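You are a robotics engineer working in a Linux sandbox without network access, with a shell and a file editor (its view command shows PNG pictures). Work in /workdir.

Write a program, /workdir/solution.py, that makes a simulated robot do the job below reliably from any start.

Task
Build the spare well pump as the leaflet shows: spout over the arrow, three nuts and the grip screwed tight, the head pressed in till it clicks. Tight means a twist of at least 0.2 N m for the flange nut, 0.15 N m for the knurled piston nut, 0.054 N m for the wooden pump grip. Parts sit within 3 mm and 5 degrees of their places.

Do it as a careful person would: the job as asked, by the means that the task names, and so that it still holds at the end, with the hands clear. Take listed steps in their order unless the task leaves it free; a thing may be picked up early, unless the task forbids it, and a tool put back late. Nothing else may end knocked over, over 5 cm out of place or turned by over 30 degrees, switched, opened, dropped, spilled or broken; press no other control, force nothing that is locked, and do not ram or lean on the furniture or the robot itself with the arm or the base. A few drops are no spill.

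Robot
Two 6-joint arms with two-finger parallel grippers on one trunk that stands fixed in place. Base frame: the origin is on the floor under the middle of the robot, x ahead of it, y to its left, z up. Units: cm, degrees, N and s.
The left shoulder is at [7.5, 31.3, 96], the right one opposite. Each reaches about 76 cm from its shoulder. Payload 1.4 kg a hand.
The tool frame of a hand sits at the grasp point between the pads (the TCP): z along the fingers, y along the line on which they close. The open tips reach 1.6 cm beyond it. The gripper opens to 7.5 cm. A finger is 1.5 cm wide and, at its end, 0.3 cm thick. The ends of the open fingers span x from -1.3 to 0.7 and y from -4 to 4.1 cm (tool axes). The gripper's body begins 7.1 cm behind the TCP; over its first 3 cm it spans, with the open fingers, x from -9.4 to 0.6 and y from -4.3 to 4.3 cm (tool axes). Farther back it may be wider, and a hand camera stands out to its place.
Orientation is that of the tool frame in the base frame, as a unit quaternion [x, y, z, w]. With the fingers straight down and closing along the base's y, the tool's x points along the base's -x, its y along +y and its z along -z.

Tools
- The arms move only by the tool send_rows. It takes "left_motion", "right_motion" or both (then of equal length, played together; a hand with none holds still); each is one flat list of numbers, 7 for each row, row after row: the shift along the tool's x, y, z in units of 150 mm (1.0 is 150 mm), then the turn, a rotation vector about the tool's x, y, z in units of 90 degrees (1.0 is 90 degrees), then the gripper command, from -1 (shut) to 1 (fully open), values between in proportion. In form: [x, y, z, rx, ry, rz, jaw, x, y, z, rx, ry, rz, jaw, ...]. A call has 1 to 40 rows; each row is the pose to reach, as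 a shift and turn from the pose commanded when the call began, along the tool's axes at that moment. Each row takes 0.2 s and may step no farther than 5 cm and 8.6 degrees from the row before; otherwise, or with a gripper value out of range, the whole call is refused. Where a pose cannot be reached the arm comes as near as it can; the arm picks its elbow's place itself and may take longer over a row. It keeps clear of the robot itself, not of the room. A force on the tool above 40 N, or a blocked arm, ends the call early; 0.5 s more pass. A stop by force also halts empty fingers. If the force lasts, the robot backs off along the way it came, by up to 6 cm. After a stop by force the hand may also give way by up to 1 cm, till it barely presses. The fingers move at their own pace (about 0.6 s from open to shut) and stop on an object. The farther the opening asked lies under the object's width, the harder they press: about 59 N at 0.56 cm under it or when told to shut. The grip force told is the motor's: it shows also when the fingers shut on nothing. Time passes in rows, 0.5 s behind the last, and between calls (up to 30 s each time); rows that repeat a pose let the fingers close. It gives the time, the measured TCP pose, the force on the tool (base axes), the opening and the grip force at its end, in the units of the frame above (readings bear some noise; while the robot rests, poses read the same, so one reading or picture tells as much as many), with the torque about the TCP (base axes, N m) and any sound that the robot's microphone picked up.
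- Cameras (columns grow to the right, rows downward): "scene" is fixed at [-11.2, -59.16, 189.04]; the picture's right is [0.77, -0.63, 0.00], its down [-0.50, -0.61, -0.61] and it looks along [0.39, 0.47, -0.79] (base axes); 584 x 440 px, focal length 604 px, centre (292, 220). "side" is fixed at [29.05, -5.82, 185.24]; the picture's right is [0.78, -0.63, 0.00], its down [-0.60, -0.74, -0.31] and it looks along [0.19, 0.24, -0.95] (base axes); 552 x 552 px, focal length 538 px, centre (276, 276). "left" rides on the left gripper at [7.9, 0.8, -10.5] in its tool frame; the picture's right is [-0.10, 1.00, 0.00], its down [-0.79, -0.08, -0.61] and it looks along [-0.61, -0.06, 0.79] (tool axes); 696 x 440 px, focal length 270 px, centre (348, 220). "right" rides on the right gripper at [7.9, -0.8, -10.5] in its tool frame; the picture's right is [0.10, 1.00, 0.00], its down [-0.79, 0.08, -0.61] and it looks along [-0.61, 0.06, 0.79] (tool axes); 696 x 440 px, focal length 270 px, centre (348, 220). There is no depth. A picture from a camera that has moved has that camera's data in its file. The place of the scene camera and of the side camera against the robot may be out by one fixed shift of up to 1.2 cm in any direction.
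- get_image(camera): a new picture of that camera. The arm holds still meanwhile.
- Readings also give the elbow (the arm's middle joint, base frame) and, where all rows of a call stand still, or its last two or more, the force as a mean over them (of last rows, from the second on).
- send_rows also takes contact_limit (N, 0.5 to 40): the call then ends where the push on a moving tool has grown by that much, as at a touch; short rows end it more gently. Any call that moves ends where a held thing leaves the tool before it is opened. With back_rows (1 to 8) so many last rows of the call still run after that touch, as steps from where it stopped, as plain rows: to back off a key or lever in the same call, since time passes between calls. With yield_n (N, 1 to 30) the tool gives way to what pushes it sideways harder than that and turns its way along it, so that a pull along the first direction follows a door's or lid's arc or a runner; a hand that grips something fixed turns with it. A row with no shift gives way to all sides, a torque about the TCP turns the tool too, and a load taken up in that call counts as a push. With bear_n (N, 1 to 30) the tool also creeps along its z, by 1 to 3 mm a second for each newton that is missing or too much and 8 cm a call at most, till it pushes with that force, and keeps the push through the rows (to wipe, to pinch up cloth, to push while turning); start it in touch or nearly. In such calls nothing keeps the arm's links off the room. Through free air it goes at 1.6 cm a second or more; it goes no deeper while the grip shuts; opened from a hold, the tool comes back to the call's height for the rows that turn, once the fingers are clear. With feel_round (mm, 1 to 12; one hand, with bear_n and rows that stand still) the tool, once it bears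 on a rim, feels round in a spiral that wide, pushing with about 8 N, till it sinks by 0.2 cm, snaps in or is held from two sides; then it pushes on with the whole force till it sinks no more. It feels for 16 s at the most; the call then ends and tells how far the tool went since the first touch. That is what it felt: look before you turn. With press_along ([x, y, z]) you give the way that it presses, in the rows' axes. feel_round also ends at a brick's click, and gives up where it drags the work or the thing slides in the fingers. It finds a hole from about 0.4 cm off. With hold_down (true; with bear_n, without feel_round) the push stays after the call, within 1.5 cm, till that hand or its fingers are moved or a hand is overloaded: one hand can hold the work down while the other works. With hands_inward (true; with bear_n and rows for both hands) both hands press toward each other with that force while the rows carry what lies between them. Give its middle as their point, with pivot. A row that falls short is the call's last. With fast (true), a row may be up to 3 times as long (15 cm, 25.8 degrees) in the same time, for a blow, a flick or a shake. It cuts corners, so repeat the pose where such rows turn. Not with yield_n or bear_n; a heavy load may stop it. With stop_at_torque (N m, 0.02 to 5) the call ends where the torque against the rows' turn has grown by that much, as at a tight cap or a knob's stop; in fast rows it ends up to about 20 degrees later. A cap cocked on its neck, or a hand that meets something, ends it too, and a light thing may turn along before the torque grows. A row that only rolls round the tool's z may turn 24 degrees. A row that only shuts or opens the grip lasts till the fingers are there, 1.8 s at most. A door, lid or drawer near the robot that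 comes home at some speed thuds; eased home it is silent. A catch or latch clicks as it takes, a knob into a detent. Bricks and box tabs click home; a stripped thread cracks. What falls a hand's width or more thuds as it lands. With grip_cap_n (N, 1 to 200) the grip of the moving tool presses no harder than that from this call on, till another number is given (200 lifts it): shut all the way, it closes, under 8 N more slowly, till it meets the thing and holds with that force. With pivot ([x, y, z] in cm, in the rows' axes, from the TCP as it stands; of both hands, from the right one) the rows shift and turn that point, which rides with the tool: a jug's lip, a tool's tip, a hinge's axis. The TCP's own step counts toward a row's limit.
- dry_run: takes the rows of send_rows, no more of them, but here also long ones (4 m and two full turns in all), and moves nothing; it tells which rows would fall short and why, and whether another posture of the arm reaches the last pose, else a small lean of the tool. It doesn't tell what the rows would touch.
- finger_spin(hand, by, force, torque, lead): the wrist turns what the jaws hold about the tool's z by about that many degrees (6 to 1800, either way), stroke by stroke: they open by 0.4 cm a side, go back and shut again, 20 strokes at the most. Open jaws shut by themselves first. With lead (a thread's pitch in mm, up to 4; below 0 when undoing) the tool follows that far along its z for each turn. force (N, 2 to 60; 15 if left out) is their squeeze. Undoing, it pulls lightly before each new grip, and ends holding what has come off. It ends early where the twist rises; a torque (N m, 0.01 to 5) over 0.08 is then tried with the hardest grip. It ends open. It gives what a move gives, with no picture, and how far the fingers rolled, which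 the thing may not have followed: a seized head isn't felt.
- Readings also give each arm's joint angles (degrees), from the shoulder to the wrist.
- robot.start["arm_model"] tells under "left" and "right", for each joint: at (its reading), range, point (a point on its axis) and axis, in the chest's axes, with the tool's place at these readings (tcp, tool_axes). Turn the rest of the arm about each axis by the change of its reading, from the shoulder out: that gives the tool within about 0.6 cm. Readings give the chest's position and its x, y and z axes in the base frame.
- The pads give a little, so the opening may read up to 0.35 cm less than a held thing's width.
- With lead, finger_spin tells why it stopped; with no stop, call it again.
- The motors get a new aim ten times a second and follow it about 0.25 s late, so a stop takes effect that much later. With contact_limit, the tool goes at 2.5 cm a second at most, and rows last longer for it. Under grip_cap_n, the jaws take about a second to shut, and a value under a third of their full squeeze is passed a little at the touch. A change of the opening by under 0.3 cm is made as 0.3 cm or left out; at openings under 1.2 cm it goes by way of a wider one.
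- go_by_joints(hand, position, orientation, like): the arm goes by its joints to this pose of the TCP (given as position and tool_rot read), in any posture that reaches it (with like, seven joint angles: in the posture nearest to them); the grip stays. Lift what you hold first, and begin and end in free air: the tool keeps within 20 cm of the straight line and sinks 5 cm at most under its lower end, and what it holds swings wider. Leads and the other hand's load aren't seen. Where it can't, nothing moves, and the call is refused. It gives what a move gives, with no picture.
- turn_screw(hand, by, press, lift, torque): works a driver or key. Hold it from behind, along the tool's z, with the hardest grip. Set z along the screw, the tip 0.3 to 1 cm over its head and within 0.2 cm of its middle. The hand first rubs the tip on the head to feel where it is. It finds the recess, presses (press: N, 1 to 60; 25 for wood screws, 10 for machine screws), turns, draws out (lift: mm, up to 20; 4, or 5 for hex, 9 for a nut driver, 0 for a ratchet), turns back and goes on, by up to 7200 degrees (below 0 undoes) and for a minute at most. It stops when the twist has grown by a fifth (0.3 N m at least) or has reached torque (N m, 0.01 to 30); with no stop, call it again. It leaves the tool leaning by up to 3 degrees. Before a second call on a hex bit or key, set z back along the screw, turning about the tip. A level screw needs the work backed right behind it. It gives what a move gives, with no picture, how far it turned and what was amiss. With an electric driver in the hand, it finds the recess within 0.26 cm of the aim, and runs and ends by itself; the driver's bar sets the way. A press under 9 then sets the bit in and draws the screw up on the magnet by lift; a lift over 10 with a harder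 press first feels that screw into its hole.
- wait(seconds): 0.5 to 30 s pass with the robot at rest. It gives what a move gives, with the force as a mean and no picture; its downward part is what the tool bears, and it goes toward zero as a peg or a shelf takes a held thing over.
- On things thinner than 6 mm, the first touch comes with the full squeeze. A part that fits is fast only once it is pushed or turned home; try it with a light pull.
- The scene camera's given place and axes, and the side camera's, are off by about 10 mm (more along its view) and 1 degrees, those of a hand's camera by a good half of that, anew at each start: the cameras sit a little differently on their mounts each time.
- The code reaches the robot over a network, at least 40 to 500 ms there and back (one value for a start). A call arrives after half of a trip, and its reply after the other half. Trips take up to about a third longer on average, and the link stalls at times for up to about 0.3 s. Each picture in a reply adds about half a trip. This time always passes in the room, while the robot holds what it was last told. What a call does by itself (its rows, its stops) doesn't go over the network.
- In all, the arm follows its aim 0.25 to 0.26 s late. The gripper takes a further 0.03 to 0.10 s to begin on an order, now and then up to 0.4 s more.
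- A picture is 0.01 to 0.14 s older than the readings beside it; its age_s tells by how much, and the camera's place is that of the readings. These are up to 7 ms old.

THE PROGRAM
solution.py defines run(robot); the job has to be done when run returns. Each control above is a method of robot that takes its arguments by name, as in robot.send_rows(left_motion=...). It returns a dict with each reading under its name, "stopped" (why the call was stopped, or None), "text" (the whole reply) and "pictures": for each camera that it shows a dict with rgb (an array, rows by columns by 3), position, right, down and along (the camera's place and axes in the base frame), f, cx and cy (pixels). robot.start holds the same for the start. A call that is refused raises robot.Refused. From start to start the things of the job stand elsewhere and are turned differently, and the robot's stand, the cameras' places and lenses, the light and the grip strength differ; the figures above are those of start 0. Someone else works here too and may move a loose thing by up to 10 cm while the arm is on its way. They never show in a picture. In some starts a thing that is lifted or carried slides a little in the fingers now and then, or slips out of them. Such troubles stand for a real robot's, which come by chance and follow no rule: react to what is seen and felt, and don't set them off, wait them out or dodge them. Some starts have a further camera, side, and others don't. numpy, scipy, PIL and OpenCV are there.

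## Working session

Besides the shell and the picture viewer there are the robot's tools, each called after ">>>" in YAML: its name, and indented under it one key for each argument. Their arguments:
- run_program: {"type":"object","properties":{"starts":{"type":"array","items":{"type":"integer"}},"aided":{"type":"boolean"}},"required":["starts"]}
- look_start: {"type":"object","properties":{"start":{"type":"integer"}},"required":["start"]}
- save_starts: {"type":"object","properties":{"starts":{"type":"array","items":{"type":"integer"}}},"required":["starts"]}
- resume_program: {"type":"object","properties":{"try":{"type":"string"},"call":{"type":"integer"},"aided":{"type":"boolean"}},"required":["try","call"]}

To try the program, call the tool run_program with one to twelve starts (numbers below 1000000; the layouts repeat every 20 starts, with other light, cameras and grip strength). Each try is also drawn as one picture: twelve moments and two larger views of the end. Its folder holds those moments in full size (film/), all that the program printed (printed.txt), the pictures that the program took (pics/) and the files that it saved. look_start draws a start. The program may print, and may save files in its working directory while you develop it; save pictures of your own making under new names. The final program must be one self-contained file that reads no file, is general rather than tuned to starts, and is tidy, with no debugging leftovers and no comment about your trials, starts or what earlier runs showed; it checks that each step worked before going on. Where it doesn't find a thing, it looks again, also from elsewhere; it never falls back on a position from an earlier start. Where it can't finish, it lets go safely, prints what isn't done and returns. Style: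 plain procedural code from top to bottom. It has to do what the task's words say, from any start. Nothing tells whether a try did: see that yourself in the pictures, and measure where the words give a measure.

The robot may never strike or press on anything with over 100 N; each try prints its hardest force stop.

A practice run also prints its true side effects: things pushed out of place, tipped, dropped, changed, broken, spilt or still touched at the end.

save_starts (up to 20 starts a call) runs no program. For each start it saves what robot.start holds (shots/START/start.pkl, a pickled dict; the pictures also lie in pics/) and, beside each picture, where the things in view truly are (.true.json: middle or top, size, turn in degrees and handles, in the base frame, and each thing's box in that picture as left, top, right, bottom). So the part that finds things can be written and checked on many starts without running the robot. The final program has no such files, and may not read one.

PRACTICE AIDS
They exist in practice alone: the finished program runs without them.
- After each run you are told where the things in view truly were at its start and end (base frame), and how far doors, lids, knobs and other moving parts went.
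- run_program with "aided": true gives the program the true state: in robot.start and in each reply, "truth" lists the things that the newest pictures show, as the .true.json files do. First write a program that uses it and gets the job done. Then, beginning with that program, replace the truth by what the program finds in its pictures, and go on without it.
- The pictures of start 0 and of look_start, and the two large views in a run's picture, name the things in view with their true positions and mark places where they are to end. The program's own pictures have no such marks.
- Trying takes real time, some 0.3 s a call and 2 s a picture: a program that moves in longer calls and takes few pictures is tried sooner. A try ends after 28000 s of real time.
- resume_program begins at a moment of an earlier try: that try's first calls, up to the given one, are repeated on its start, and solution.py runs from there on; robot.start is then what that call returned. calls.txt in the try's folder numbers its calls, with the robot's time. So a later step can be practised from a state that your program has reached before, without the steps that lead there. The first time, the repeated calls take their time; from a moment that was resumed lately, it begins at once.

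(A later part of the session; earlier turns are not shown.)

```bash
cd /workdir; cat src/a_geometry.py src/b_shapes.py src/c_arm.py src/d_estimate.py
```

```text
"""Builds the spare well pump with two arms and their hand cameras.

Lengths are in cm and angles in degrees; poses are 4 x 4 matrices in the base frame.
One Kalman filter holds the errors of both arms and the poses of all parts, and every
picture corrects it by fitting the edges of the parts' shapes.
"""
from collections import Counter
from functools import partial
from itertools import product
from types import SimpleNamespace

import cv2
import numpy as np
from scipy.spatial.transform import Rotation

X, Y, Z = np.eye(3)
TABLE_TOP, BOARD_TOP = 72.0, 73.2
HANDS = ('left', 'right')
SIDE = {'left': 1.0, 'right': -1.0}
OTHER = {'left': 'right', 'right': 'left'}
world = SimpleNamespace()


class Trouble(Exception):
    """A step did not work."""


# ---------------------------------------------------------------- geometry

def unit(v):
    v = np.asarray(v, float)
    return v / np.maximum(norm(v)[..., None], 1e-12)


def norm(v):
    return np.linalg.norm(v, axis=-1)


def wrap(angle):
    return (angle + 180) % 360 - 180


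def bearing(v):
    return np.degrees(np.arctan2(v[..., 1], v[..., 0]))


def between(a, b):
    return np.degrees(np.arccos(np.clip(unit(a) @ unit(b), -1, 1)))


def shift(x=0.0, y=0.0, z=0.0):
    T = np.eye(4)
    T[:3, 3] = x, y, z
    return T


def turn(axis, degrees, about=(0.0, 0.0, 0.0)):
    T = np.eye(4)
    T[:3, :3] = cv2.Rodrigues(np.radians(degrees) * np.asarray(axis, float))[0]
    T[:3, 3] = about - T[:3, :3] @ about
    return T


def pose(step):
    """The pose for a shift and a rotation vector."""
    return shift(*step[:3]) @ turn(step[3:], 1.0)


def step_of(T):
    return np.r_[T[:3, 3], Rotation.from_matrix(T[:3, :3]).as_rotvec(degrees=True)]


def inverse(T):
    return np.linalg.inv(T)


def apply(T, points):
    return np.asarray(points, float) @ T[:3, :3].T + T[:3, 3]


def glide(start, end, step=3.0, angle=7.0):
    """Evenly spaced poses on the straight way from start to end."""
    whole = step_of(inverse(start) @ end)
    count = int(np.ceil(max(norm(whole[:3]) / step, norm(whole[3:]) / angle, 1)))
    return [start @ pose(whole * i / count) for i in range(1, count + 1)]


def twists(T):
    """Maps a small step in the frame T to a twist about the base frame's origin."""
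    A = np.zeros((6, 6))
    A[:3, :3] = T[:3, :3]
    A[3:, 3:] = np.radians(T[:3, :3])
    A[:3, 3:] = np.cross(T[:3, 3], A[3:, 3:].T).T
    return A


def circle(radius, z, x=0.0, y=0.0, corners=36):
    a = np.arange(corners) * 2 * np.pi / corners
    return np.c_[x + radius * np.cos(a), y + radius * np.sin(a), np.full(corners, float(z))]


def level(points, z):
    return np.c_[np.array(points, float), np.full(len(points), float(z))]


def rectangle(x0, x1, y0, y1):
    return [(x1, y0), (x1, y1), (x0, y1), (x0, y0)]


def loft(low, high, colour, frame=np.eye(4), rims=(True, True)):
    """A convex solid between two outlines, with the edges that a camera can see on it."""
    low, high = apply(frame, low), apply(frame, high)
    after = np.roll(np.arange(len(low)), -1)
    sides = unit(np.cross(low[after] + high[after] - low - high, high + high[after] - low - low[after]))
    up = np.tile(frame[:3, 2], (len(low), 1))
    corners = np.vstack([low, high])
    normals = np.vstack([sides, -up[:1], up[:1]])
    edges = [(low[after], high[after], sides, sides[after], (sides * sides[after]).sum(1) < 0.9)]
    edges += [(rim, rim[after], sides, face, np.ones(len(rim), bool))
              for rim, face, seen in ((low, -up, rims[0]), (high, up, rims[1])) if seen]
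    return SimpleNamespace(normals=normals, offsets=(normals @ corners.T).max(1), corners=corners, colour=colour,
                           middle=corners.mean(0), radius=norm(corners - corners.mean(0)).max(),
                           edges=[np.concatenate(column) for column in zip(*edges)])


def tube(radius, z0, z1, colour, x=0.0, y=0.0, **more):
    return loft(circle(radius, z0, x, y), circle(radius, z1, x, y), colour, **more)


def slab(outline, z0, z1, colour, **more):
    return loft(level(outline, z0), level(outline, z1), colour, **more)


def mark(outline, facing=1.0):
    """The rim of a hole or of a painted sign on a level face."""
    face = np.tile(Z * facing, (len(outline), 1))
    return SimpleNamespace(normals=None, colour=-1,
                           edges=[outline, np.roll(outline, -1, 0), face, face, np.ones(len(outline), bool)])


def shape(pieces, spacing):
    """Joins solids and marks, and sets points along all their edges."""
    columns = []
    for piece in pieces:
        a, b, face1, face2, sharp = piece.edges
        count = np.ceil(norm(b - a) / spacing - 0.013).astype(int).clip(1)
        i = np.repeat(np.arange(len(a)), count)
        t = (np.arange(len(i)) - np.repeat(np.cumsum(count) - count, count) + 0.5) / count[i]
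        columns.append((a[i] + (b - a)[i] * t[:, None], (b - a)[i] / count[i, None], face1[i], face2[i], sharp[i],
                        np.full(len(i), piece.colour)))
    at, along, face1, face2, sharp, colour = map(np.concatenate, zip(*columns))
    return SimpleNamespace(at=at, along=along, face1=face1, face2=face2, sharp=sharp, colour=colour,
                           solids=[piece for piece in pieces if piece.normals is not None])


def hidden(eye, points, bodies, colours=None):
    """Tells for each point whether one of the (shape, pose) bodies, or one of its colour, is between it and the eye."""
    result = np.zeros(len(points), bool)
    for body, T in bodies:
        back = inverse(T)
        start = apply(back, eye)
        ways = apply(back, points) - start
        rays = unit(ways)
        for solid in body.solids:
            middle = solid.middle - start
            asked = ~result if colours is None else ~result & (colours == solid.colour)
            near = np.nonzero(asked & (middle @ middle - (rays @ middle) ** 2 < solid.radius ** 2))[0]
            if len(near):
                slope = ways[near] @ solid.normals.T
                t = (solid.offsets - 0.03 - solid.normals @ start) / np.where(np.abs(slope) < 1e-9, 1e-9, slope)
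                result[near] = np.where(slope < 0, t, 0).max(1) < np.where(slope >= 0, t, 1).min(1).clip(max=1)
    return result


def distance(points, bodies, limit=3.0):
    """How far each point is from the nearest body, up to a limit; below zero inside of one."""
    result = np.full(len(points), limit)
    for body, T in bodies:
        for solid in body.solids:
            away = points - apply(T, solid.middle)
            near = np.nonzero(np.einsum('ij,ij->i', away, away) < (solid.radius + limit) ** 2)[0]
            if len(near):
                local = (points[near] - T[:3, 3]) @ T[:3, :3]
                result[near] = np.minimum(result[near], (local @ solid.normals.T - solid.offsets).max(1))
    return result

# ---------------------------------------------------------------- the shapes of the parts and of the hand

# The rod's grey is either dark or bright like steel, which also stands for all other colours.
WOOD, DARK, BLUE, BRASS, LEATHER, HANDLE, TABLE, GREY, STEEL = range(9)
STUD_Y, STUD_TOP, FLANGE_TOP, GASKET_WIDTH, BARREL_HEIGHT, ROD_TOP = 6.6, 6.4, 3.5, 6.16, 12.45, 16.5
ALONG_X, ALONG_Y = turn(Y, 90), turn(X, -90)
OPEN = 7.5


def flange_outline():
    a = np.linspace(-1.32, 1.32, 11)
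    end = np.c_[-1.28 * np.sin(a), STUD_Y + 1.28 * np.cos(a)]
    return np.vstack([(3.08, 0), end, (-3.08, 0), -end])


def gasket_shape(squash):
    """The rubber gasket, narrowed to some share of its width as it is between the fingers."""
    scale = (squash, 1, 1)
    holes = [circle(1.9, 0.3)] + [circle(0.54, 0.3, y=y, corners=16) for y in (STUD_Y, -STUD_Y)]
    return shape([slab(flange_outline() * scale[:2], 0, 0.3, DARK)] + [mark(hole * scale) for hole in holes], 0.3)


SHAPES = {
    'board': shape([slab(rectangle(-15.9, 15.9, -41.9, 41.9), -1.2, 0, WOOD, rims=(False, True))], 1.0),
    'foot': shape([slab(rectangle(-6.12, 6.12, -9.95, 9.95), 0, 1.42, DARK),
                   slab(flange_outline(), 1.42, FLANGE_TOP, DARK),
                   tube(0.36, FLANGE_TOP, STUD_TOP - 0.05, STEEL, y=STUD_Y),
                   tube(0.36, FLANGE_TOP, STUD_TOP - 0.05, STEEL, y=-STUD_Y),
                   tube(0.92, -7.5, -2.5, DARK, x=-2.5, frame=ALONG_X, rims=(True, False)),
                   mark(circle(1.05, FLANGE_TOP)), mark(level([(3.43, 1.28), (3.43, -1.28), (5.5, 0)], 1.42))], 0.3),
    'gasket': gasket_shape(1.0),
    'barrel': shape([slab(flange_outline(), 0, 0.74, BLUE), tube(2.78, 0.74, BARREL_HEIGHT, BLUE),
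                     tube(0.92, 2.3, 6.2, BLUE, x=-9.55, frame=ALONG_X, rims=(False, False)),
                     tube(0.92, 7.18, 9.4, BLUE, x=7.13, rims=(True, False)),
                     mark(circle(2.22, BARREL_HEIGHT)), mark(circle(0.51, 0.74, y=STUD_Y, corners=16)),
                     mark(circle(0.51, 0.74, y=-STUD_Y, corners=16))], 0.3),
    'poppet': shape([tube(0.87, 0, 1.54, BRASS, rims=(True, False)), tube(1.52, 1.54, 1.94, BRASS),
                     tube(0.63, 1.94, 3.23, BRASS)], 0.2),
    'nut': shape([tube(0.79, 0, 0.5, DARK, rims=(True, False)), tube(1.31, 0.5, 1.57, DARK),
                  mark(circle(0.4, 1.57, corners=16))], 0.2),
    'piston': shape([tube(2.03, 0, 1.39, BRASS), tube(0.39, 1.39, ROD_TOP - 0.05, GREY)], 0.3),
    'seal': shape([tube(2.12, 0, 1.35, LEATHER)], 0.2),
    'knurl': shape([tube(1.19, 0, 2.58, BRASS), mark(circle(0.39, 2.58, corners=16)),
                    mark(circle(0.39, 0, corners=16), -1)], 0.2),
    'head': shape([tube(2.1, 0, 0.78, BLUE, rims=(True, False)), tube(2.88, 0.78, 1.5, BLUE),
                   tube(1.03, 1.5, 2.73, BRASS), mark(circle(0.43, 2.73, corners=16))], 0.2),
    'grip': shape([tube(0.86, 0, 1.8, STEEL, rims=(True, False)),
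                   tube(1.08, -4.43, 4.43, HANDLE, y=-2.77, frame=ALONG_Y)], 0.2),
}
SHAPES['nut1'] = SHAPES['nut2'] = SHAPES['nut']
DISC = shape([tube(2.03, 0, 1.39, BRASS)], 0.3)
FAR_STUD = {key: shape([tube(1.3, 0, STUD_TOP, STEEL, y=y)], 5.0) for key, y in (('stud1', STUD_Y), ('stud2', -STUD_Y))}
LARGE_PARTS = ('foot', 'barrel', 'gasket', 'head', 'grip')
SMALL_PARTS = ('piston', 'poppet', 'knurl', 'seal', 'nut1', 'nut2')
PARTS = ('foot', 'gasket', 'barrel', 'poppet', 'nut1', 'nut2', 'piston', 'seal', 'knurl', 'head', 'grip')

# Cuts through a finger: z, x of its back and of its front, y of its inner and of its outer face.
FINGER_CUTS = ((-6.1, -7.5, 0.92, 0.15, 2.3), (-4.66, -5.57, 0.91, 0.15, 2.0), (-2.98, -3.92, 0.92, 0.06, 1.29),
               (-1.32, -2.76, 0.89, 0.02, 0.61), (1.24, -0.56, 0.87, -0.04, 0.16), (1.6, -0.26, 0.69, 0.0, 0.16))


def finger_shape(side, cuts):
    outlines = [level(rectangle(back, front, *sorted((side * inner, side * outer))), z)
                for z, back, front, inner, outer in cuts]
    return shape([loft(low, high, DARK, rims=(False, high is outlines[-1]))
                  for low, high in zip(outlines, outlines[1:])], 0.25)


FINGERS = {side: finger_shape(side, FINGER_CUTS) for side in (1, -1)}
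CARRIAGE = shape([slab(rectangle(-9.4, 0.9, -3.6, 3.6), -10, -5.9, DARK)], 5.0)


def hand_bodies(T, gap):
    """The two fingers and their carriages."""
    return [(body, T @ shift(y=side * (gap / 2 + out))) for side in (1, -1)
            for body, out in ((FINGERS[side], 0), (CARRIAGE, -0.6))]


# ---------------------------------------------------------------- the arm

LINKS = (((0, 0, 0), 2, 0), ((2, 0, 0), 1, 0), ((0, 0, 26.4), 1, -90), ((24.5, 0, 6), 1, -90),
         ((0, 0, -7.4), 0, 0), ((0, 0, 0), 2, 0))
WRIST = np.array([-4.4, 0, -16.63])
WRIST_TO_TOOL = shift(*WRIST) @ turn(Y, 180)
MASSES = (0.0, 1.4, 1.0, 0.45, 0.4, 0.8)
LENS = {hand: shift(7.9, 0.8 * s, -10.5) @ turn(Z, 90 + 5.61 * s) @ turn(X, -37.75) for hand, s in SIDE.items()}


def shoulder(hand):
    return np.array([6.0, 30 * SIDE[hand], 96.0])


def chain(hand, angles):
    """The tool's pose, each joint's twist per degree, and the torque that gravity puts on each joint."""
    T, points, axes = shift(*shoulder(hand)), [], []
    for (offset, axis, zero), angle in zip(LINKS, angles):
        T = T @ shift(*offset) @ turn(np.eye(3)[axis], angle + zero)
        points.append(T[:3, 3])
        axes.append(T[:3, axis])
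    T, points, axes = T @ WRIST_TO_TOOL, np.array(points), np.array(axes)
    centres = np.vstack([(points[:5] + points[1:]) / 2, apply(T, (-4, 0, -9))])
    moments = np.cross(centres[None] - points[:, None], -0.0981 * Z) * np.triu(np.ones((6, 1)) * MASSES)[..., None]
    return T, np.radians(np.c_[np.cross(points, axes), axes].T), (moments.sum(1) * axes).sum(1)


def joints(hand, T):
    """Joint angles for one tool pose or many, and by how many degrees they stay inside their ranges."""
    R = T[..., :3, :3]
    wrist = T[..., :3, 3] + R @ WRIST - shoulder(hand)
    base = np.arctan2(wrist[..., 1], wrist[..., 0])
    c, s = np.cos(base)[..., None], np.sin(base)[..., None]
    out, across, up = c * R[..., 0, :] + s * R[..., 1, :], c * R[..., 1, :] - s * R[..., 0, :], R[..., 2, :]
    tilt = np.arctan2(out[..., 2], up[..., 2]) % (2 * np.pi)
    swing = np.arcsin(across[..., 2].clip(-1, 1))
    c, s = -np.cos(tilt), -np.sin(tilt)
    roll = np.arctan2(-np.cos(swing) * across[..., 0] - np.sin(swing) * (s * out[..., 0] + c * up[..., 0]),
                      s * up[..., 0] - c * out[..., 0])
    r = np.hypot(wrist[..., 0], wrist[..., 1]) - 2 - 7.4 * np.sin(tilt)
    h = wrist[..., 2] - 7.4 * np.cos(tilt)
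    span = np.hypot(r, h)
    bend = np.arccos(((span ** 2 - 26.4 ** 2 - 25.224 ** 2) / (2 * 26.4 * 25.224)).clip(-1, 1))
    lift = np.arctan2(r, h) - np.arctan2(25.224 * np.sin(bend), 26.4 + 25.224 * np.cos(bend))
    elbow = bend + np.radians(13.76)
    q = np.degrees(np.stack([base, lift, elbow, tilt - lift - elbow, swing, roll], -1))
    room = np.min(np.array([110, 88, 160, 88, 88, 118]) - np.abs(q), -1)
    return q, np.minimum(room, 5 * (51.3 - span))


def forearm(hand, T):
    """For many tool poses, points along the forearm and the wrist."""
    base, lift, elbow, wrist = np.radians(joints(hand, T)[0].T[:4])
    out = np.c_[np.cos(base), np.sin(base), 0 * base]
    bend = shoulder(hand) + out * (2 + 26.4 * np.sin(lift))[:, None] + Z * 26.4 * np.cos(lift)[:, None]
    centre = T[:, :3, 3] + T[:, :3, :3] @ WRIST
    tilt = (lift + elbow + wrist)[:, None]
    joint = centre - 7.4 * (out * np.sin(tilt) + Z * np.cos(tilt))
    return np.stack([joint + share * (bend - joint) for share in (0, 0.25, 0.5, 0.75, 1)], 1)


def aim(point, heading, pitch):
    """A tool pose with level jaws; its fingers lean from straight down by pitch, toward heading."""
    return shift(*point) @ turn(Z, heading) @ turn(Y, 180 - pitch)


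# ---------------------------------------------------------------- the filter

FRAMES = ('left lens', 'right lens', 'board') + PARTS
# An arm's unknowns: joint offsets, play that changes as it moves, bending per N m, and the shift of its base.
ARM_GUESS = np.r_[np.zeros(12), 0, 0.04, 0.08, 0.25, 0.3, 0, np.zeros(3)]
PLAY = np.array([0.04, 0.04, 0.06, 0.12, 0.12, 0.2])
ARM_DOUBT = np.r_[0.5, 0.5, 0.5, 3, 3, 3, PLAY, 0.001, 0.03, 0.04, 0.15, 0.15, 0.15, 1, 1, 1]
SLOTS = {hand: slice(21 * i, 21 * i + 21) for i, hand in enumerate(HANDS)}
SLOTS.update({name: slice(42 + 6 * i, 48 + 6 * i) for i, name in enumerate(FRAMES)})
UNKNOWNS = 42 + 6 * len(FRAMES)


def start_filter(start):
    world.doubt = np.diag(np.r_[ARM_DOUBT, ARM_DOUBT, np.ones(UNKNOWNS - 42)] ** 2)
    world.errors = {hand: ARM_GUESS.copy() for hand in HANDS}
    world.frames, world.read, world.gap, world.wood, world.covered = {}, {}, {}, {}, set()
    for hand in HANDS:
        world.read[hand], world.gap[hand] = read_pose(start, hand), start[hand + '_finger_gap']
        set_frame(hand + ' lens', hand, LENS[hand], (0.45, 0.45, 0.9, 0.5, 0.5, 0.5))


def read_pose(reply, hand):
    T = shift(*reply[hand + '_position'])
    T[:3, :3] = Rotation.from_quat(reply[hand + '_tool_rot']).as_matrix()
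    return T


def note_pose(hand, read):
    """Takes in a hand's new reading; the farther it went, the less is known of the play in its joints."""
    moved = step_of(inverse(world.read[hand]) @ read)
    keep = np.exp(-(norm(moved[:3]) + norm(moved[3:]) / 3) / 25)
    play = np.arange(6, 12) + SLOTS[hand].start
    world.errors[hand][6:12] *= keep
    world.doubt[play] *= keep
    world.doubt[:, play] *= keep
    world.doubt[play, play] += (1 - keep ** 2) * PLAY ** 2
    world.read[hand] = read


def true_tool(hand, read, errors):
    q = joints(hand, read)[0]
    ideal, _, torque = chain(hand, q)
    T, axes, _ = chain(hand, q + errors[:6] + errors[6:12] + errors[12:18] * torque)
    return shift(*errors[18:]) @ T @ inverse(ideal) @ read, np.c_[axes, axes, axes * torque, np.eye(6, 3)]


def reading_for(hand, T):
    """The pose that the arm has to read so that its tool truly is at T."""
    errors = world.errors[hand]
    T = shift(*-errors[18:]) @ T
    q = joints(hand, T)[0]
    ideal, _, torque = chain(hand, q)
    return chain(hand, q - errors[:6] - errors[6:12] - errors[12:18] * torque)[0] @ inverse(ideal) @ T


def locate(name, change=np.zeros(UNKNOWNS), known=None):
    """A frame's pose after a change of the unknowns, and its twist per unit of each unknown."""
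    known = {} if known is None else known
    if name not in known:
        if name is None:
            T, J = np.eye(4), np.zeros((6, UNKNOWNS))
        elif name in HANDS:
            J = np.zeros((6, UNKNOWNS))
            T, J[:, SLOTS[name]] = true_tool(name, world.read[name], world.errors[name] + change[SLOTS[name]])
        else:
            T, J = locate(world.frames[name].parent, change, known)
            T, J = T @ world.frames[name].T @ pose(change[SLOTS[name]]), J.copy()
            J[:, SLOTS[name]] = twists(T)
        known[name] = T, J
    return known[name]


def where(name):
    return locate(name)[0]


def set_frame(name, parent, T, doubt):
    world.frames[name] = SimpleNamespace(parent=parent, T=T)
    world.doubt[SLOTS[name]] = 0
    world.doubt[:, SLOTS[name]] = 0
    loosen(name, doubt)


def loosen(name, doubt, axes=None, company=()):
    """Allows that a thing has moved a little along and about its own axes, or the given ones, alone or in company."""
    spread, ways = np.zeros((UNKNOWNS, 6)), twists(where(name) if axes is None else axes) * doubt
    for mover in (name, *company):
        spread[SLOTS[mover]] = np.linalg.solve(twists(where(mover)), ways)
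    world.doubt += spread @ spread.T


def things_may_slide(amount):
    """Allows that the foot has slid on the board, and the board with its load on the table."""
    if 'foot' in world.frames:
        doubt = np.array((0.1, 0.1, 0, 0, 0, 0.7)) * amount
        loosen('foot', doubt)
        loosen('board', doubt * (1, 1, 0, 0, 0, 0.2), None,
               [name for name in PARTS if name in world.frames and world.frames[name].parent is None])


def attach(name, parent):
    """Lets a thing ride with another parent from now on."""
    (T, J), (P, K) = locate(name), locate(parent)
    F = np.eye(UNKNOWNS)
    F[SLOTS[name]] = np.linalg.solve(twists(T), J - K)
    world.doubt = F @ world.doubt @ F.T
    world.frames[name] = SimpleNamespace(parent=parent, T=inverse(P) @ T)


def commit(change, information):
    world.doubt = np.linalg.solve(np.eye(UNKNOWNS) + world.doubt @ information, world.doubt)
    world.doubt = (world.doubt + world.doubt.T) / 2
    for hand in HANDS:
        world.errors[hand] += change[SLOTS[hand]]
    for name, frame in world.frames.items():
        frame.T = frame.T @ pose(change[SLOTS[name]])


def learn(rows, misses, doubts):
    """Takes in measurements other than pictures: rows of a Jacobian, each with its miss and its doubt."""
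    rows = np.array(rows) / np.array(doubts)[:, None]
    information = rows.T @ rows
    pull = rows.T @ (np.array(misses) / doubts)
    commit(np.linalg.solve(np.eye(UNKNOWNS) + world.doubt @ information, world.doubt @ pull), information)


def point_rows(name, point, other):
    """How a point that rides with one frame moves against another frame, per unit of each unknown."""
    return np.c_[np.eye(3), np.cross(point, np.eye(3)).T * -1] @ (locate(name)[1] - locate(other)[1])
```

```bash
cd /workdir; cat src/e_vision.py src/f_find.py
```

```text
# ---------------------------------------------------------------- fitting shapes to pictures

def new_view(hand, picture):
    rgb = cv2.GaussianBlur(np.asarray(picture['rgb'], np.float32) / 255, (0, 0), 0.6)
    return SimpleNamespace(hand=hand, rgb=rgb, tone=np.sqrt(rgb), f=picture['f'], T=where(hand + ' lens'),
                           centre=np.array([picture['cx'], picture['cy']]) - 0.5, colours=None,
                           read=dict(world.read), gap=dict(world.gap), hands=both_hands({}), tool=where(hand))


def project(view, points):
    seen = (np.asarray(points, float) - view.T[:3, 3]) @ view.T[:3, :3]
    return seen[..., :2] / np.maximum(seen[..., 2:], 0.5) * view.f + view.centre, seen[..., 2]


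def in_picture(view, points):
    pixels, depth = project(view, points)
    return (depth > 2) & (pixels > 3).all(-1) & (pixels < 2 * view.centre - 3).all(-1)


def sample(image, pixels):
    columns = np.rint(pixels[..., 0]).astype(int).clip(0, image.shape[1] - 1)
    return np.rint(pixels[..., 1]).astype(int).clip(0, image.shape[0] - 1), columns


def trace(view, body, T, index):
    """Edge points of a shape in the picture, with their outward normals."""
    points = apply(T, body.at[index])
    pixels, depth = project(view, points)
    along = project(view, points + body.along[index] @ T[:3, :3].T)[0] - pixels
    normals = unit(np.c_[-along[:, 1], along[:, 0]])
    outward = project(view, points + 0.01 * (body.face1 + body.face2)[index] @ T[:3, :3].T)[0] - pixels
    normals *= np.where((normals * outward).sum(1) < 0, -1, 1)[:, None]
    slope = np.c_[normals, -(normals * (pixels - view.centre)).sum(1) / view.f] @ view.T[:3, :3].T
    slope *= (view.f / depth)[:, None]
    return SimpleNamespace(points=points, pixels=pixels, depth=depth, normals=normals, length=norm(along),
                           rows=np.c_[slope, np.cross(points, slope)], colour=body.colour[index])


def facing_edges(view, body, T):
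    """The edge points that face the camera, and which of them lie on a solid's outline."""
    toward = apply(inverse(T), view.T[:3, 3]) - body.at
    first, second = (toward * body.face1).sum(1) > 0, (toward * body.face2).sum(1) > 0
    index = np.nonzero((first != second) | (first & body.sharp))[0]
    index = index[in_picture(view, apply(T, body.at[index]))]
    return index, (first != second)[index]


def visible_edges(view, targets, bodies):
    """For each (shape, pose) target, its edge points that nothing hides or crowds, and which of them stand out."""
    found = [facing_edges(view, body, T) for body, T in targets]
    edges = [trace(view, body, T, index) for (body, T), (index, _) in zip(targets, found)]
    points = np.vstack([e.points for e in edges])
    aside = np.vstack([unit(e.rows[:, :3]) * (1.5 * e.depth / view.f)[:, None] for e in edges])
    eye = view.T[:3, 3]
    blocked = hidden(eye, points, bodies)
    for side in (1, -1):
        free = np.nonzero(~blocked)[0]
        blocked[free] = hidden(eye, points[free] + side * aside[free] + 0.8 * unit(eye - points[free]), bodies)
    beyond = eye + 4 * (points + 1.4 * aside - eye)
    merged = hidden(eye, beyond, bodies, np.concatenate([e.colour for e in edges]))
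    cuts = np.cumsum([len(index) for index, _ in found])[:-1]
    return [(index[~b], (outline & ~m)[~b])
            for (index, outline), b, m in zip(found, np.split(blocked, cuts), np.split(merged, cuts))]


def find_edges(view, edge, outline, spread):
    """How far outward the likeliest edge lies from each point, in pixels, and how clear it is."""
    reach = int(2.2 * spread + 5)
    steps = np.arange(-reach, reach + 1.0)
    line = edge.pixels[:, None] + steps[:, None] * edge.normals[:, None]
    aside = 1.2 * edge.normals[:, None, ::-1] * (-1, 1)
    tones = sum(cv2.remap(view.tone, (line + k * aside).astype(np.float32), None, cv2.INTER_LINEAR,
                          borderMode=cv2.BORDER_REPLICATE) for k in (-1, 0, 1)) / 3
    rise = norm(tones[:, 2:] - tones[:, :-2])
    before, here, after = rise[:, 1:-3], rise[:, 2:-2], rise[:, 3:-1]
    clear = (here / 0.08).clip(0, 1) ** 2 * ((here >= after) & (here > before))
    if view.colours is not None:
        rows, columns = sample(view.tone, line)
        own = view.colours[rows, columns, edge.colour[:, None]]
        beyond = np.where(edge.colour[:, None] == WOOD, view.colours[rows, columns, TABLE], 1 - own)
        fits = np.maximum(own[:, :-6], own[:, 1:-5]) * np.maximum(beyond[:, 6:], beyond[:, 5:-1])
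        floor = 0.3 if spread < 2.5 else 0.03
        clear = clear * np.where((outline & (edge.colour != STEEL))[:, None], floor + (1 - floor) * fits, floor)
    best = (np.sqrt(here * clear) * np.exp(-0.5 * (steps[3:-3] / (1.5 * spread)) ** 2)).argmax(1)
    i = np.arange(len(best))
    a, b, c = before[i, best], here[i, best], after[i, best]
    return steps[3:-3][best] + (0.5 * (a - c) / np.minimum(a - 2 * b + c, -1e-6)).clip(-0.5, 0.5), clear[i, best]


def scene_bodies(known, change=np.zeros(UNKNOWNS)):
    bodies = [(SHAPES[name], locate(name, change, known)[0]) for name in world.frames if name in SHAPES]
    return bodies + both_hands(known, change)


def both_hands(known, change=np.zeros(UNKNOWNS)):
    return [body for hand in HANDS for body in hand_bodies(locate(hand, change, known)[0], world.gap[hand])]


def fit(view, names):
    """Fits the named things and the camera's own fingers to a picture, without changing the filter yet."""
    targets = [(name, SHAPES[name], np.eye(4)) for name in names]
    targets += [(view.hand, FINGERS[side], shift(y=side * world.gap[view.hand] / 2)) for side in (1, -1)]
    change, spreads, traces = np.zeros(UNKNOWNS), {}, {}
    for attempt in range(30):
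        known = {}
        view.T, lens_rows = locate(view.hand + ' lens', change, known)
        placed = [(body, locate(name, change, known)[0] @ offset) for name, body, offset in targets]
        if attempt % 3 == 0:
            visible = visible_edges(view, placed, scene_bodies(known, change))
        information, pull = np.zeros((UNKNOWNS, UNKNOWNS)), np.zeros(UNKNOWNS)
        for i, ((name, _, _), (body, T), (index, outline)) in enumerate(zip(targets, placed, visible)):
            if name in HANDS:
                index = index[outline & (body.at[index, 2] > -4.6)]
                outline = np.ones(len(index), bool)
            if len(index) < 8:
                continue
            edge, J = trace(view, body, T, index), known[name][1] - lens_rows
            if i not in spreads:
                spreads[i] = min(40, 1.5 * np.sqrt(np.mean((edge.rows @ J @ world.doubt @ J.T * edge.rows).sum(1))) + 1.5)
            misses, clear = find_edges(view, edge, outline, spreads[i])
            share = np.minimum(edge.length / 6, 1)
            weights = clear * share * min(1, 40 / share.sum()) / (1 + (misses / (0.8 * spreads[i])) ** 2) ** 2
            weights /= 0.3 ** 2 + (0.015 * view.f / edge.depth) ** 2 + (0.15 * (spreads[i] - 1)) ** 2
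            sums = np.c_[edge.rows, outline].T @ (np.c_[edge.rows, outline, misses] * weights[:, None])
            # An outline may show a little too wide or too narrow, which must not be taken for nearness.
            sums -= np.outer(sums[:, 6], sums[6]) / (sums[6, 6] + (0.3 + 0.02 * view.f / edge.depth.mean()) ** -2)
            information += J.T @ sums[:6, :6] @ J
            pull += J.T @ sums[:6, 7]
            traces[name] = edge, outline, misses, clear
        change = np.linalg.solve(np.eye(UNKNOWNS) + world.doubt @ information, world.doubt @ (pull + information @ change))
        if attempt >= 4 and attempt % 3 == 1 and max(spreads.values(), default=1) <= 1:
            break
        spreads = {i: max(1, 0.72 * spread) for i, spread in spreads.items()}
    return change, information, {name: judge(view, *traces[name]) for name in traces}


def judge(view, edge, outline, misses, clear):
    """How many pixels of a thing's edges should show, the share of them that is met, and of the right colour."""
    met = (np.abs(misses) < 1 + 0.04 * view.f / edge.depth) & (clear > 0.1)
    own = np.ones(len(met))
    if view.colours is not None:
        own = view.colours[sample(view.tone, edge.pixels - 2 * edge.normals) + (edge.colour,)]
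    faint = ~met & ~outline & (own > 0.3)
    lengths, painted = edge.length * (1 - 0.85 * faint), outline & (edge.colour != STEEL)
    tint = np.average(own[painted], weights=edge.length[painted]) if painted.any() else 1.0
    return SimpleNamespace(size=lengths.sum(), met=np.average(met, weights=lengths), tint=tint)


def poor(verdict):
    return verdict.size > 20 and verdict.met + min(verdict.tint, 0.45) < 0.95


def agreement(report):
    """The share of the things' edges that is met."""
    verdicts = [verdict for name, verdict in report.items() if name not in HANDS]
    return (20 + sum(v.met * min(v.size, 300) for v in verdicts)) / (20 + sum(min(v.size, 300) for v in verdicts))


def find_in_fingers(view, grasp, verdict):
    """Tries other ways in which a held part may have slid or swung between the pads, and keeps a clearly better one."""
    frame, doubt, down = world.frames[grasp.part], world.doubt.copy(), -where(view.hand)[2, :3] * (1, 0, 1)
    start, best = frame.T, (1.15 * verdict.size * (verdict.met - 0.3), frame.T, doubt)
    slacken(view.hand, 2)
    for slide, swing in product((0, 0.5, 1.1, -0.4), (0, -14, 14, -28, 28)):
        frame.T = shift(*slide * down) @ turn(Y, swing, grasp.pads) @ start
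        change, _, report = fit(view, [grasp.part])
        verdict = report.get(grasp.part)
        if verdict and verdict.met > 0.8 and verdict.size * (verdict.met - 0.3) > best[0]:
            best = verdict.size * (verdict.met - 0.3), frame.T @ pose(change[SLOTS[grasp.part]]), world.doubt
    frame.T, world.doubt = best[1:]


def digest(view):
    """Corrects the filter by a picture, leaving out what isn't where it should be; tells how each thing fits."""
    names = [name for name in world.frames if name in SHAPES and name not in world.covered]
    change, information, report = fit(view, names)
    grasp = world.grasp.get(view.hand)
    if grasp and grasp.part in report and report[grasp.part].met < 0.8:
        find_in_fingers(view, grasp, report[grasp.part])
        change, information, report = fit(view, names)
    if agreement(report) < 0.8:
        doubt = world.doubt.copy()
        play = np.arange(6, 12) + SLOTS[view.hand].start
        world.doubt[play, play] += (3 * PLAY) ** 2
        things_may_slide(4)
        wider = fit(view, names)
        if agreement(wider[2]) > agreement(report) + 0.08:
            change, information, report = wider
        else:
            world.doubt = doubt
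    misfits = {name: report[name] for name in names if name in report and poor(report[name])}
    if misfits:
        change, information, report = fit(view, [name for name in names if name not in misfits])
    commit(change, information)
    view.T, view.hands = where(view.hand + ' lens'), both_hands({})
    return {**report, **misfits}


def digest_again(views):
    """Goes through earlier pictures once more, for things that have been found in them since."""
    now, reports = (dict(world.read), world.gap), []
    for view in views:
        for hand in HANDS:
            note_pose(hand, view.read[hand])
        world.gap = view.gap
        reports.append(digest(view))
    for hand in HANDS:
        note_pose(hand, now[0][hand])
    world.gap = now[1]
    return reports


# ---------------------------------------------------------------- finding things by their colours

# Against the board's colour, in logarithms: mean and spread of red/green, blue/green and green; correlation; weight.
PALETTE = ((WOOD, 0.00, 0.00, -0.05, 0.029, 0.038, 0.30, -0.26, 4.0),
           (TABLE, 0.12, -0.06, -0.49, 0.038, 0.054, 0.30, -0.48, 3.0),
           (DARK, -0.02, 0.08, -1.30, 0.053, 0.096, 0.45, -0.63, 0.14),
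           (DARK, -0.12, 0.23, -1.00, 0.037, 0.039, 0.48, -0.29, 0.85),
           (BLUE, -0.24, 0.46, -0.92, 0.106, 0.114, 0.45, -0.85, 0.12),
           (BLUE, -0.54, 0.68, -0.85, 0.160, 0.090, 0.45, -0.85, 0.84),
           (BRASS, 0.22, -0.88, -0.79, 0.084, 0.431, 0.40, -0.77, 0.49),
           (BRASS, 0.13, -0.70, -0.49, 0.049, 0.182, 0.40, -0.57, 0.35),
           (BRASS, -0.02, -0.27, 0.09, 0.071, 0.277, 0.30, -0.69, 0.12),
           (LEATHER, 0.31, -0.17, -1.12, 0.101, 0.109, 0.42, -0.61, 1.0),
           (HANDLE, 0.26, -0.23, -0.73, 0.060, 0.111, 0.35, -0.71, 1.0),
           (STEEL, -0.09, 0.18, 0.10, 0.040, 0.050, 0.20, -0.40, 1.0))
# For each part: its main colour, a point deep inside that colour, and the radius of its base.
MARKS = {'foot': (DARK, (4, 7, 1.4), 6.0), 'gasket': (DARK, (0, 3.8, 0.15), 4.0), 'barrel': (BLUE, (0, 0, 4), 3.0),
         'poppet': (BRASS, (0, 0, 1.7), 0.9), 'nut1': (DARK, (0, 0, 0.8), 0.8), 'nut2': (DARK, (0, 0, 0.8), 0.8),
         'piston': (BRASS, (0, 0, 0.7), 2.05), 'seal': (LEATHER, (0, 0, 0.7), 2.15), 'knurl': (BRASS, (0, 0, 1.3), 1.2),
         'head': (BLUE, (0, 0, 0.8), 2.1), 'grip': (HANDLE, (0, 0, 2.77), 1.0)}


def grid(xs, ys, z):
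    return level(np.stack(np.meshgrid(xs, ys, indexing='ij'), -1).reshape(-1, 2), z)


def paint(view):
    """Gives each pixel its chances of being of each colour, with the board's wood as the reference."""
    if 'board' in world.frames:
        points, band = apply(where('board'), grid(np.arange(-14, 15), np.arange(-40, 41), 0)), (40, 90)
    else:
        points, band = grid(np.arange(32, 70), np.arange(-30, 45), BOARD_TOP), (60, 90)
    points = points[in_picture(view, points)]
    points = points[~hidden(view.T[:3, 3], points, view.hands + obstacles())]
    logs = np.log(view.rgb + 0.02)
    logs = np.stack([logs[..., 0] - logs[..., 1], logs[..., 2] - logs[..., 1], logs[..., 1]], -1)
    if len(points) > 40:
        wood = logs[sample(logs, project(view, points)[0])]
        low, high = np.percentile(wood[:, 2], band)
        wood = np.median(wood[(wood[:, 2] >= low) & (wood[:, 2] <= high)], 0)
        if view.hand not in world.wood or norm((wood - world.wood[view.hand])[:2]) < 0.08:
            world.wood[view.hand] = wood
    logs -= world.wood.get(view.hand, np.float32((0.15, -0.3, -0.3)))
    view.colours = np.zeros(logs.shape[:2] + (9,), np.float32)
    view.colours[..., STEEL] = 0.02
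    for colour, *mean, red, blue, green, link, weight in PALETTE:
        r, b, g = np.moveaxis((logs - np.float32(mean)) / np.float32((red, blue, green)), -1, 0)
        away = ((r * r - 2 * link * r * b + b * b) / (1 - link ** 2) + g * g).clip(max=60)
        view.colours[..., colour] += np.exp(-0.5 * away) * (weight / (15.75 * red * blue * green * (1 - link ** 2) ** 0.5))
    view.colours /= view.colours.sum(-1, keepdims=True)
    view.colours[..., GREY] = view.colours[..., DARK] + view.colours[..., STEEL]


def uncovered(view, bodies):
    """A picture that is 0 where the bodies are and 1 elsewhere."""
    free = np.ones(view.rgb.shape[:2], np.uint8)
    for body, T in bodies:
        for solid in body.solids:
            pixels, depth = project(view, apply(T, solid.corners))
            if depth.max() > 2 and solid.colour not in (WOOD, STEEL):
                cv2.fillConvexPoly(free, cv2.convexHull(np.rint(pixels).astype(np.int32)), 0)
    free = cv2.erode(free, np.ones((3, 3)))
    free[[0, -1]] = free[:, [0, -1]] = 0
    return free.astype(np.float32)


def find_board(view):
    xs, ys = np.arange(15.0, 95), np.arange(-70.0, 85)
    pixels = sample(view.rgb, project(view, grid(xs, ys, BOARD_TOP))[0])
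    plan = ((2 * view.colours[..., WOOD] - 1) * uncovered(view, view.hands))[pixels].reshape(len(xs), len(ys))
    best = (300, None)
    for angle in range(-24, 25, 4):
        cells = apply(turn(Z, -angle), grid(np.arange(-25, 26), np.arange(-46, 47), 0))
        pattern = ((np.abs(cells[:, 0]) < 16) & (np.abs(cells[:, 1]) < 42)).reshape(51, 93).astype(np.float32)
        _, score, _, (j, i) = cv2.minMaxLoc(cv2.matchTemplate(plan, pattern, cv2.TM_CCORR))
        if score > best[0]:
            best = (score, shift(xs[i + 25], ys[j + 46], BOARD_TOP) @ turn(Z, angle))
    if best[1] is not None:
        set_frame('board', None, best[1], (3, 3, 0.01, 0.02, 0.02, 3))
    return best[1] is not None


def inside_board(points):
    """How far points lie inside the board's edge, seen from above."""
    local = apply(inverse(where('board')), points)
    return np.minimum(16 - np.abs(local[..., 0]), 42 - np.abs(local[..., 1]))


def ground(points):
    return np.where(inside_board(points) > 0, BOARD_TOP, TABLE_TOP) if 'board' in world.frames else BOARD_TOP


def rests(name):
    """The ways a part may lie on a level top: the turn of each, and the height of its origin over the top."""
    headings = 24 if name in ('foot', 'gasket', 'barrel', 'grip') else 1
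    ways = [(turn(Z, 360 * i / headings), 0.8 if name == 'gasket' else 0.0) for i in range(headings)]
    if name == 'knurl':
        ways += [(turn(Z, heading) @ turn(Y, 90), 1.2) for heading in range(0, 180, 20)]
    if name == 'piston':
        ways += [(turn(Z, heading) @ turn(Y, 96), 2.05) for heading in range(0, 360, 6)]
    if name == 'seal':
        ways += [(turn(Z, heading) @ turn(Y, 28), 1.0) for heading in range(0, 360, 90)]
    return ways


def match(body, T, moves, masked_views, slack):
    """For each move of a shape, how well its colours begin at its outline, give or take some slack."""
    total, count = np.zeros(len(moves)), np.full(len(moves), 4.0)
    for view, mask in masked_views:
        index, outline = facing_edges(view, body, T)
        index = index[outline & (body.colour[index] != STEEL)]
        edge, eye = trace(view, body, T, index[::len(index) // 70 + 1]), view.T[:3, 3]
        outward = unit(edge.rows[:, :3]) * (slack + 1.6 * edge.depth / view.f)[:, None]
        outer = ~hidden(eye, eye + 2 * (edge.points + outward - eye), [(body, T)])
        inside, outside = (sample(mask, project(view, (edge.points + side * outward)[outer] + moves[:, None])[0])
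                           for side in (-1, 1))
        seen, colours = mask[inside] * mask[outside], (edge.colour[outer],)
        total += ((view.colours[inside + colours] - view.colours[outside + colours]) * seen).sum(1)
        count += seen.sum(1)
    return total / count


def find_lens(hand, views):
    """Finds roughly how a camera sits on its mount, from where its own fingers show."""
    axes = LENS[hand][:3, :3]
    moves = np.vstack([grid(*[np.arange(-1.8, 1.8, 0.12)] * 2, depth) for depth in np.arange(-2.4, 2.5, 0.4)])
    scores = -0.01 * ((moves / (0.5, 0.5, 0.8)) ** 2).sum(1)
    for view in views:
        for side, finger in FINGERS.items():
            scores += match(finger, view.tool @ shift(y=side * view.gap[hand] / 2), moves @ (view.tool[:3, :3] @ axes).T,
                            [(view, uncovered(view, []))], 0.03)
    rows = (where(hand)[:3, :3] @ axes).T @ point_rows(hand, where(hand)[:3, 3], hand + ' lens')
    learn(rows, moves[scores.argmax()], (0.07, 0.07, 0.3))


def scan(name, views, masks):
    """Likely poses of a part on the board or the table, as (score, pose), by the match of its outline."""
    colour, core, base = MARKS[name]
    spacing = 0.8 if base >= 3 else 0.35
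    spots = apply(where('board'), grid(np.arange(-22, 24, spacing), np.arange(-60, 60, spacing), 0))
    spots = spots[inside_board(spots) > (-2 if base >= 3 else -20)]
    found, heights = [], {}
    for way, lift in rests(name):
        heights.setdefault(round(lift + apply(way, core)[2], 1), []).append(way @ shift(*-np.array(core)))
    for height, ways in heights.items():
        spots[:, 2] = ground(spots) + height
        body = DISC if name == 'piston' and ways[0][2, 2] > 0.5 else SHAPES[name]
        pixels = [sample(view.rgb, project(view, spots)[0]) for view in views]
        seen = np.array([mask[p] for mask, p in zip(masks, pixels)])
        votes = sum(view.colours[p + (colour,)] * s for view, p, s in zip(views, pixels, seen)) / (seen.sum(0) + 0.3)
        left = np.nonzero(votes > 0.4)[0]
        for _ in range(20):
            if not len(left):
                break
            near = norm(spots[left] - spots[left[votes[left].argmax()]]) < 3 + base
            group, left = left[near], left[~near]
            middle = spots[group].mean(0)
            order = np.argsort([norm(view.T[:3, 3] - middle) / (s[group].mean() + 0.01) for view, s in zip(views, seen)])
            best = [(views[i], masks[i]) for i in order[:3]]
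            for way in ways if len(group) * spacing ** 2 > 0.15 * base ** 2 else ():
                scores = match(body, shift(*middle) @ way, spots[group] - middle, best, 0.5 * spacing - 0.1)
                found.append((scores.max(), shift(*spots[group[scores.argmax()]]) @ way, body, best))
    found.sort(key=lambda entry: -entry[0])
    moves, finer = spacing * grid(np.linspace(-1, 1, 7), np.linspace(-1, 1, 7), 0), []
    for _, T, body, best in found[:8]:
        for angle in np.arange(-6, 7, 1.5) if norm(apply(T, body.at - core)[:, :2] - T[:2, 3]).max() > 4 else (0,):
            turned = turn(Z, angle, apply(T, core)) @ T
            scores = match(body, turned, moves, best, 0.08)
            finer.append((scores.max(), shift(*moves[scores.argmax()]) @ turned))
    return finer


def lay(name, T):
    """Enters a part that was found lying at about this pose."""
    core = apply(T, MARKS[name][1])
    set_frame(name, None, T, np.zeros(6))
    edgy = abs(inside_board(core)) < MARKS[name][2] and name not in ('foot', 'gasket', 'barrel')
    tilt = (12 if name == 'seal' else 3) if edgy else 0.2 if T[2, 2] > 0.99 else 3
    loosen(name, (0.4, 0.4, 0.5 if edgy else 0.3 if name == 'gasket' else 0.03, tilt, tilt, 6), shift(*core))


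def search(names, views):
    """Finds those of the named parts that the views show, the clearest one first, and tells which they are."""
    away = names + [rider for name in names for rider in carried(name)]
    parts = [(SHAPES[name], where(name)) for name in world.frames if name in SHAPES and name not in away]
    masks = [uncovered(view, parts + view.hands) for view in views]
    entries = sorted(((score, name, T) for name in names for score, T in scan(name, views, masks)), key=lambda e: -e[0])
    found = {}
    for score, name, T in entries:
        if score > 0.35 and name not in found and distance(apply(T, [MARKS[name][1]]), found.values())[0] > 0.5:
            lay(name, T)
            found[name] = SHAPES[name], T
    return list(found)
```

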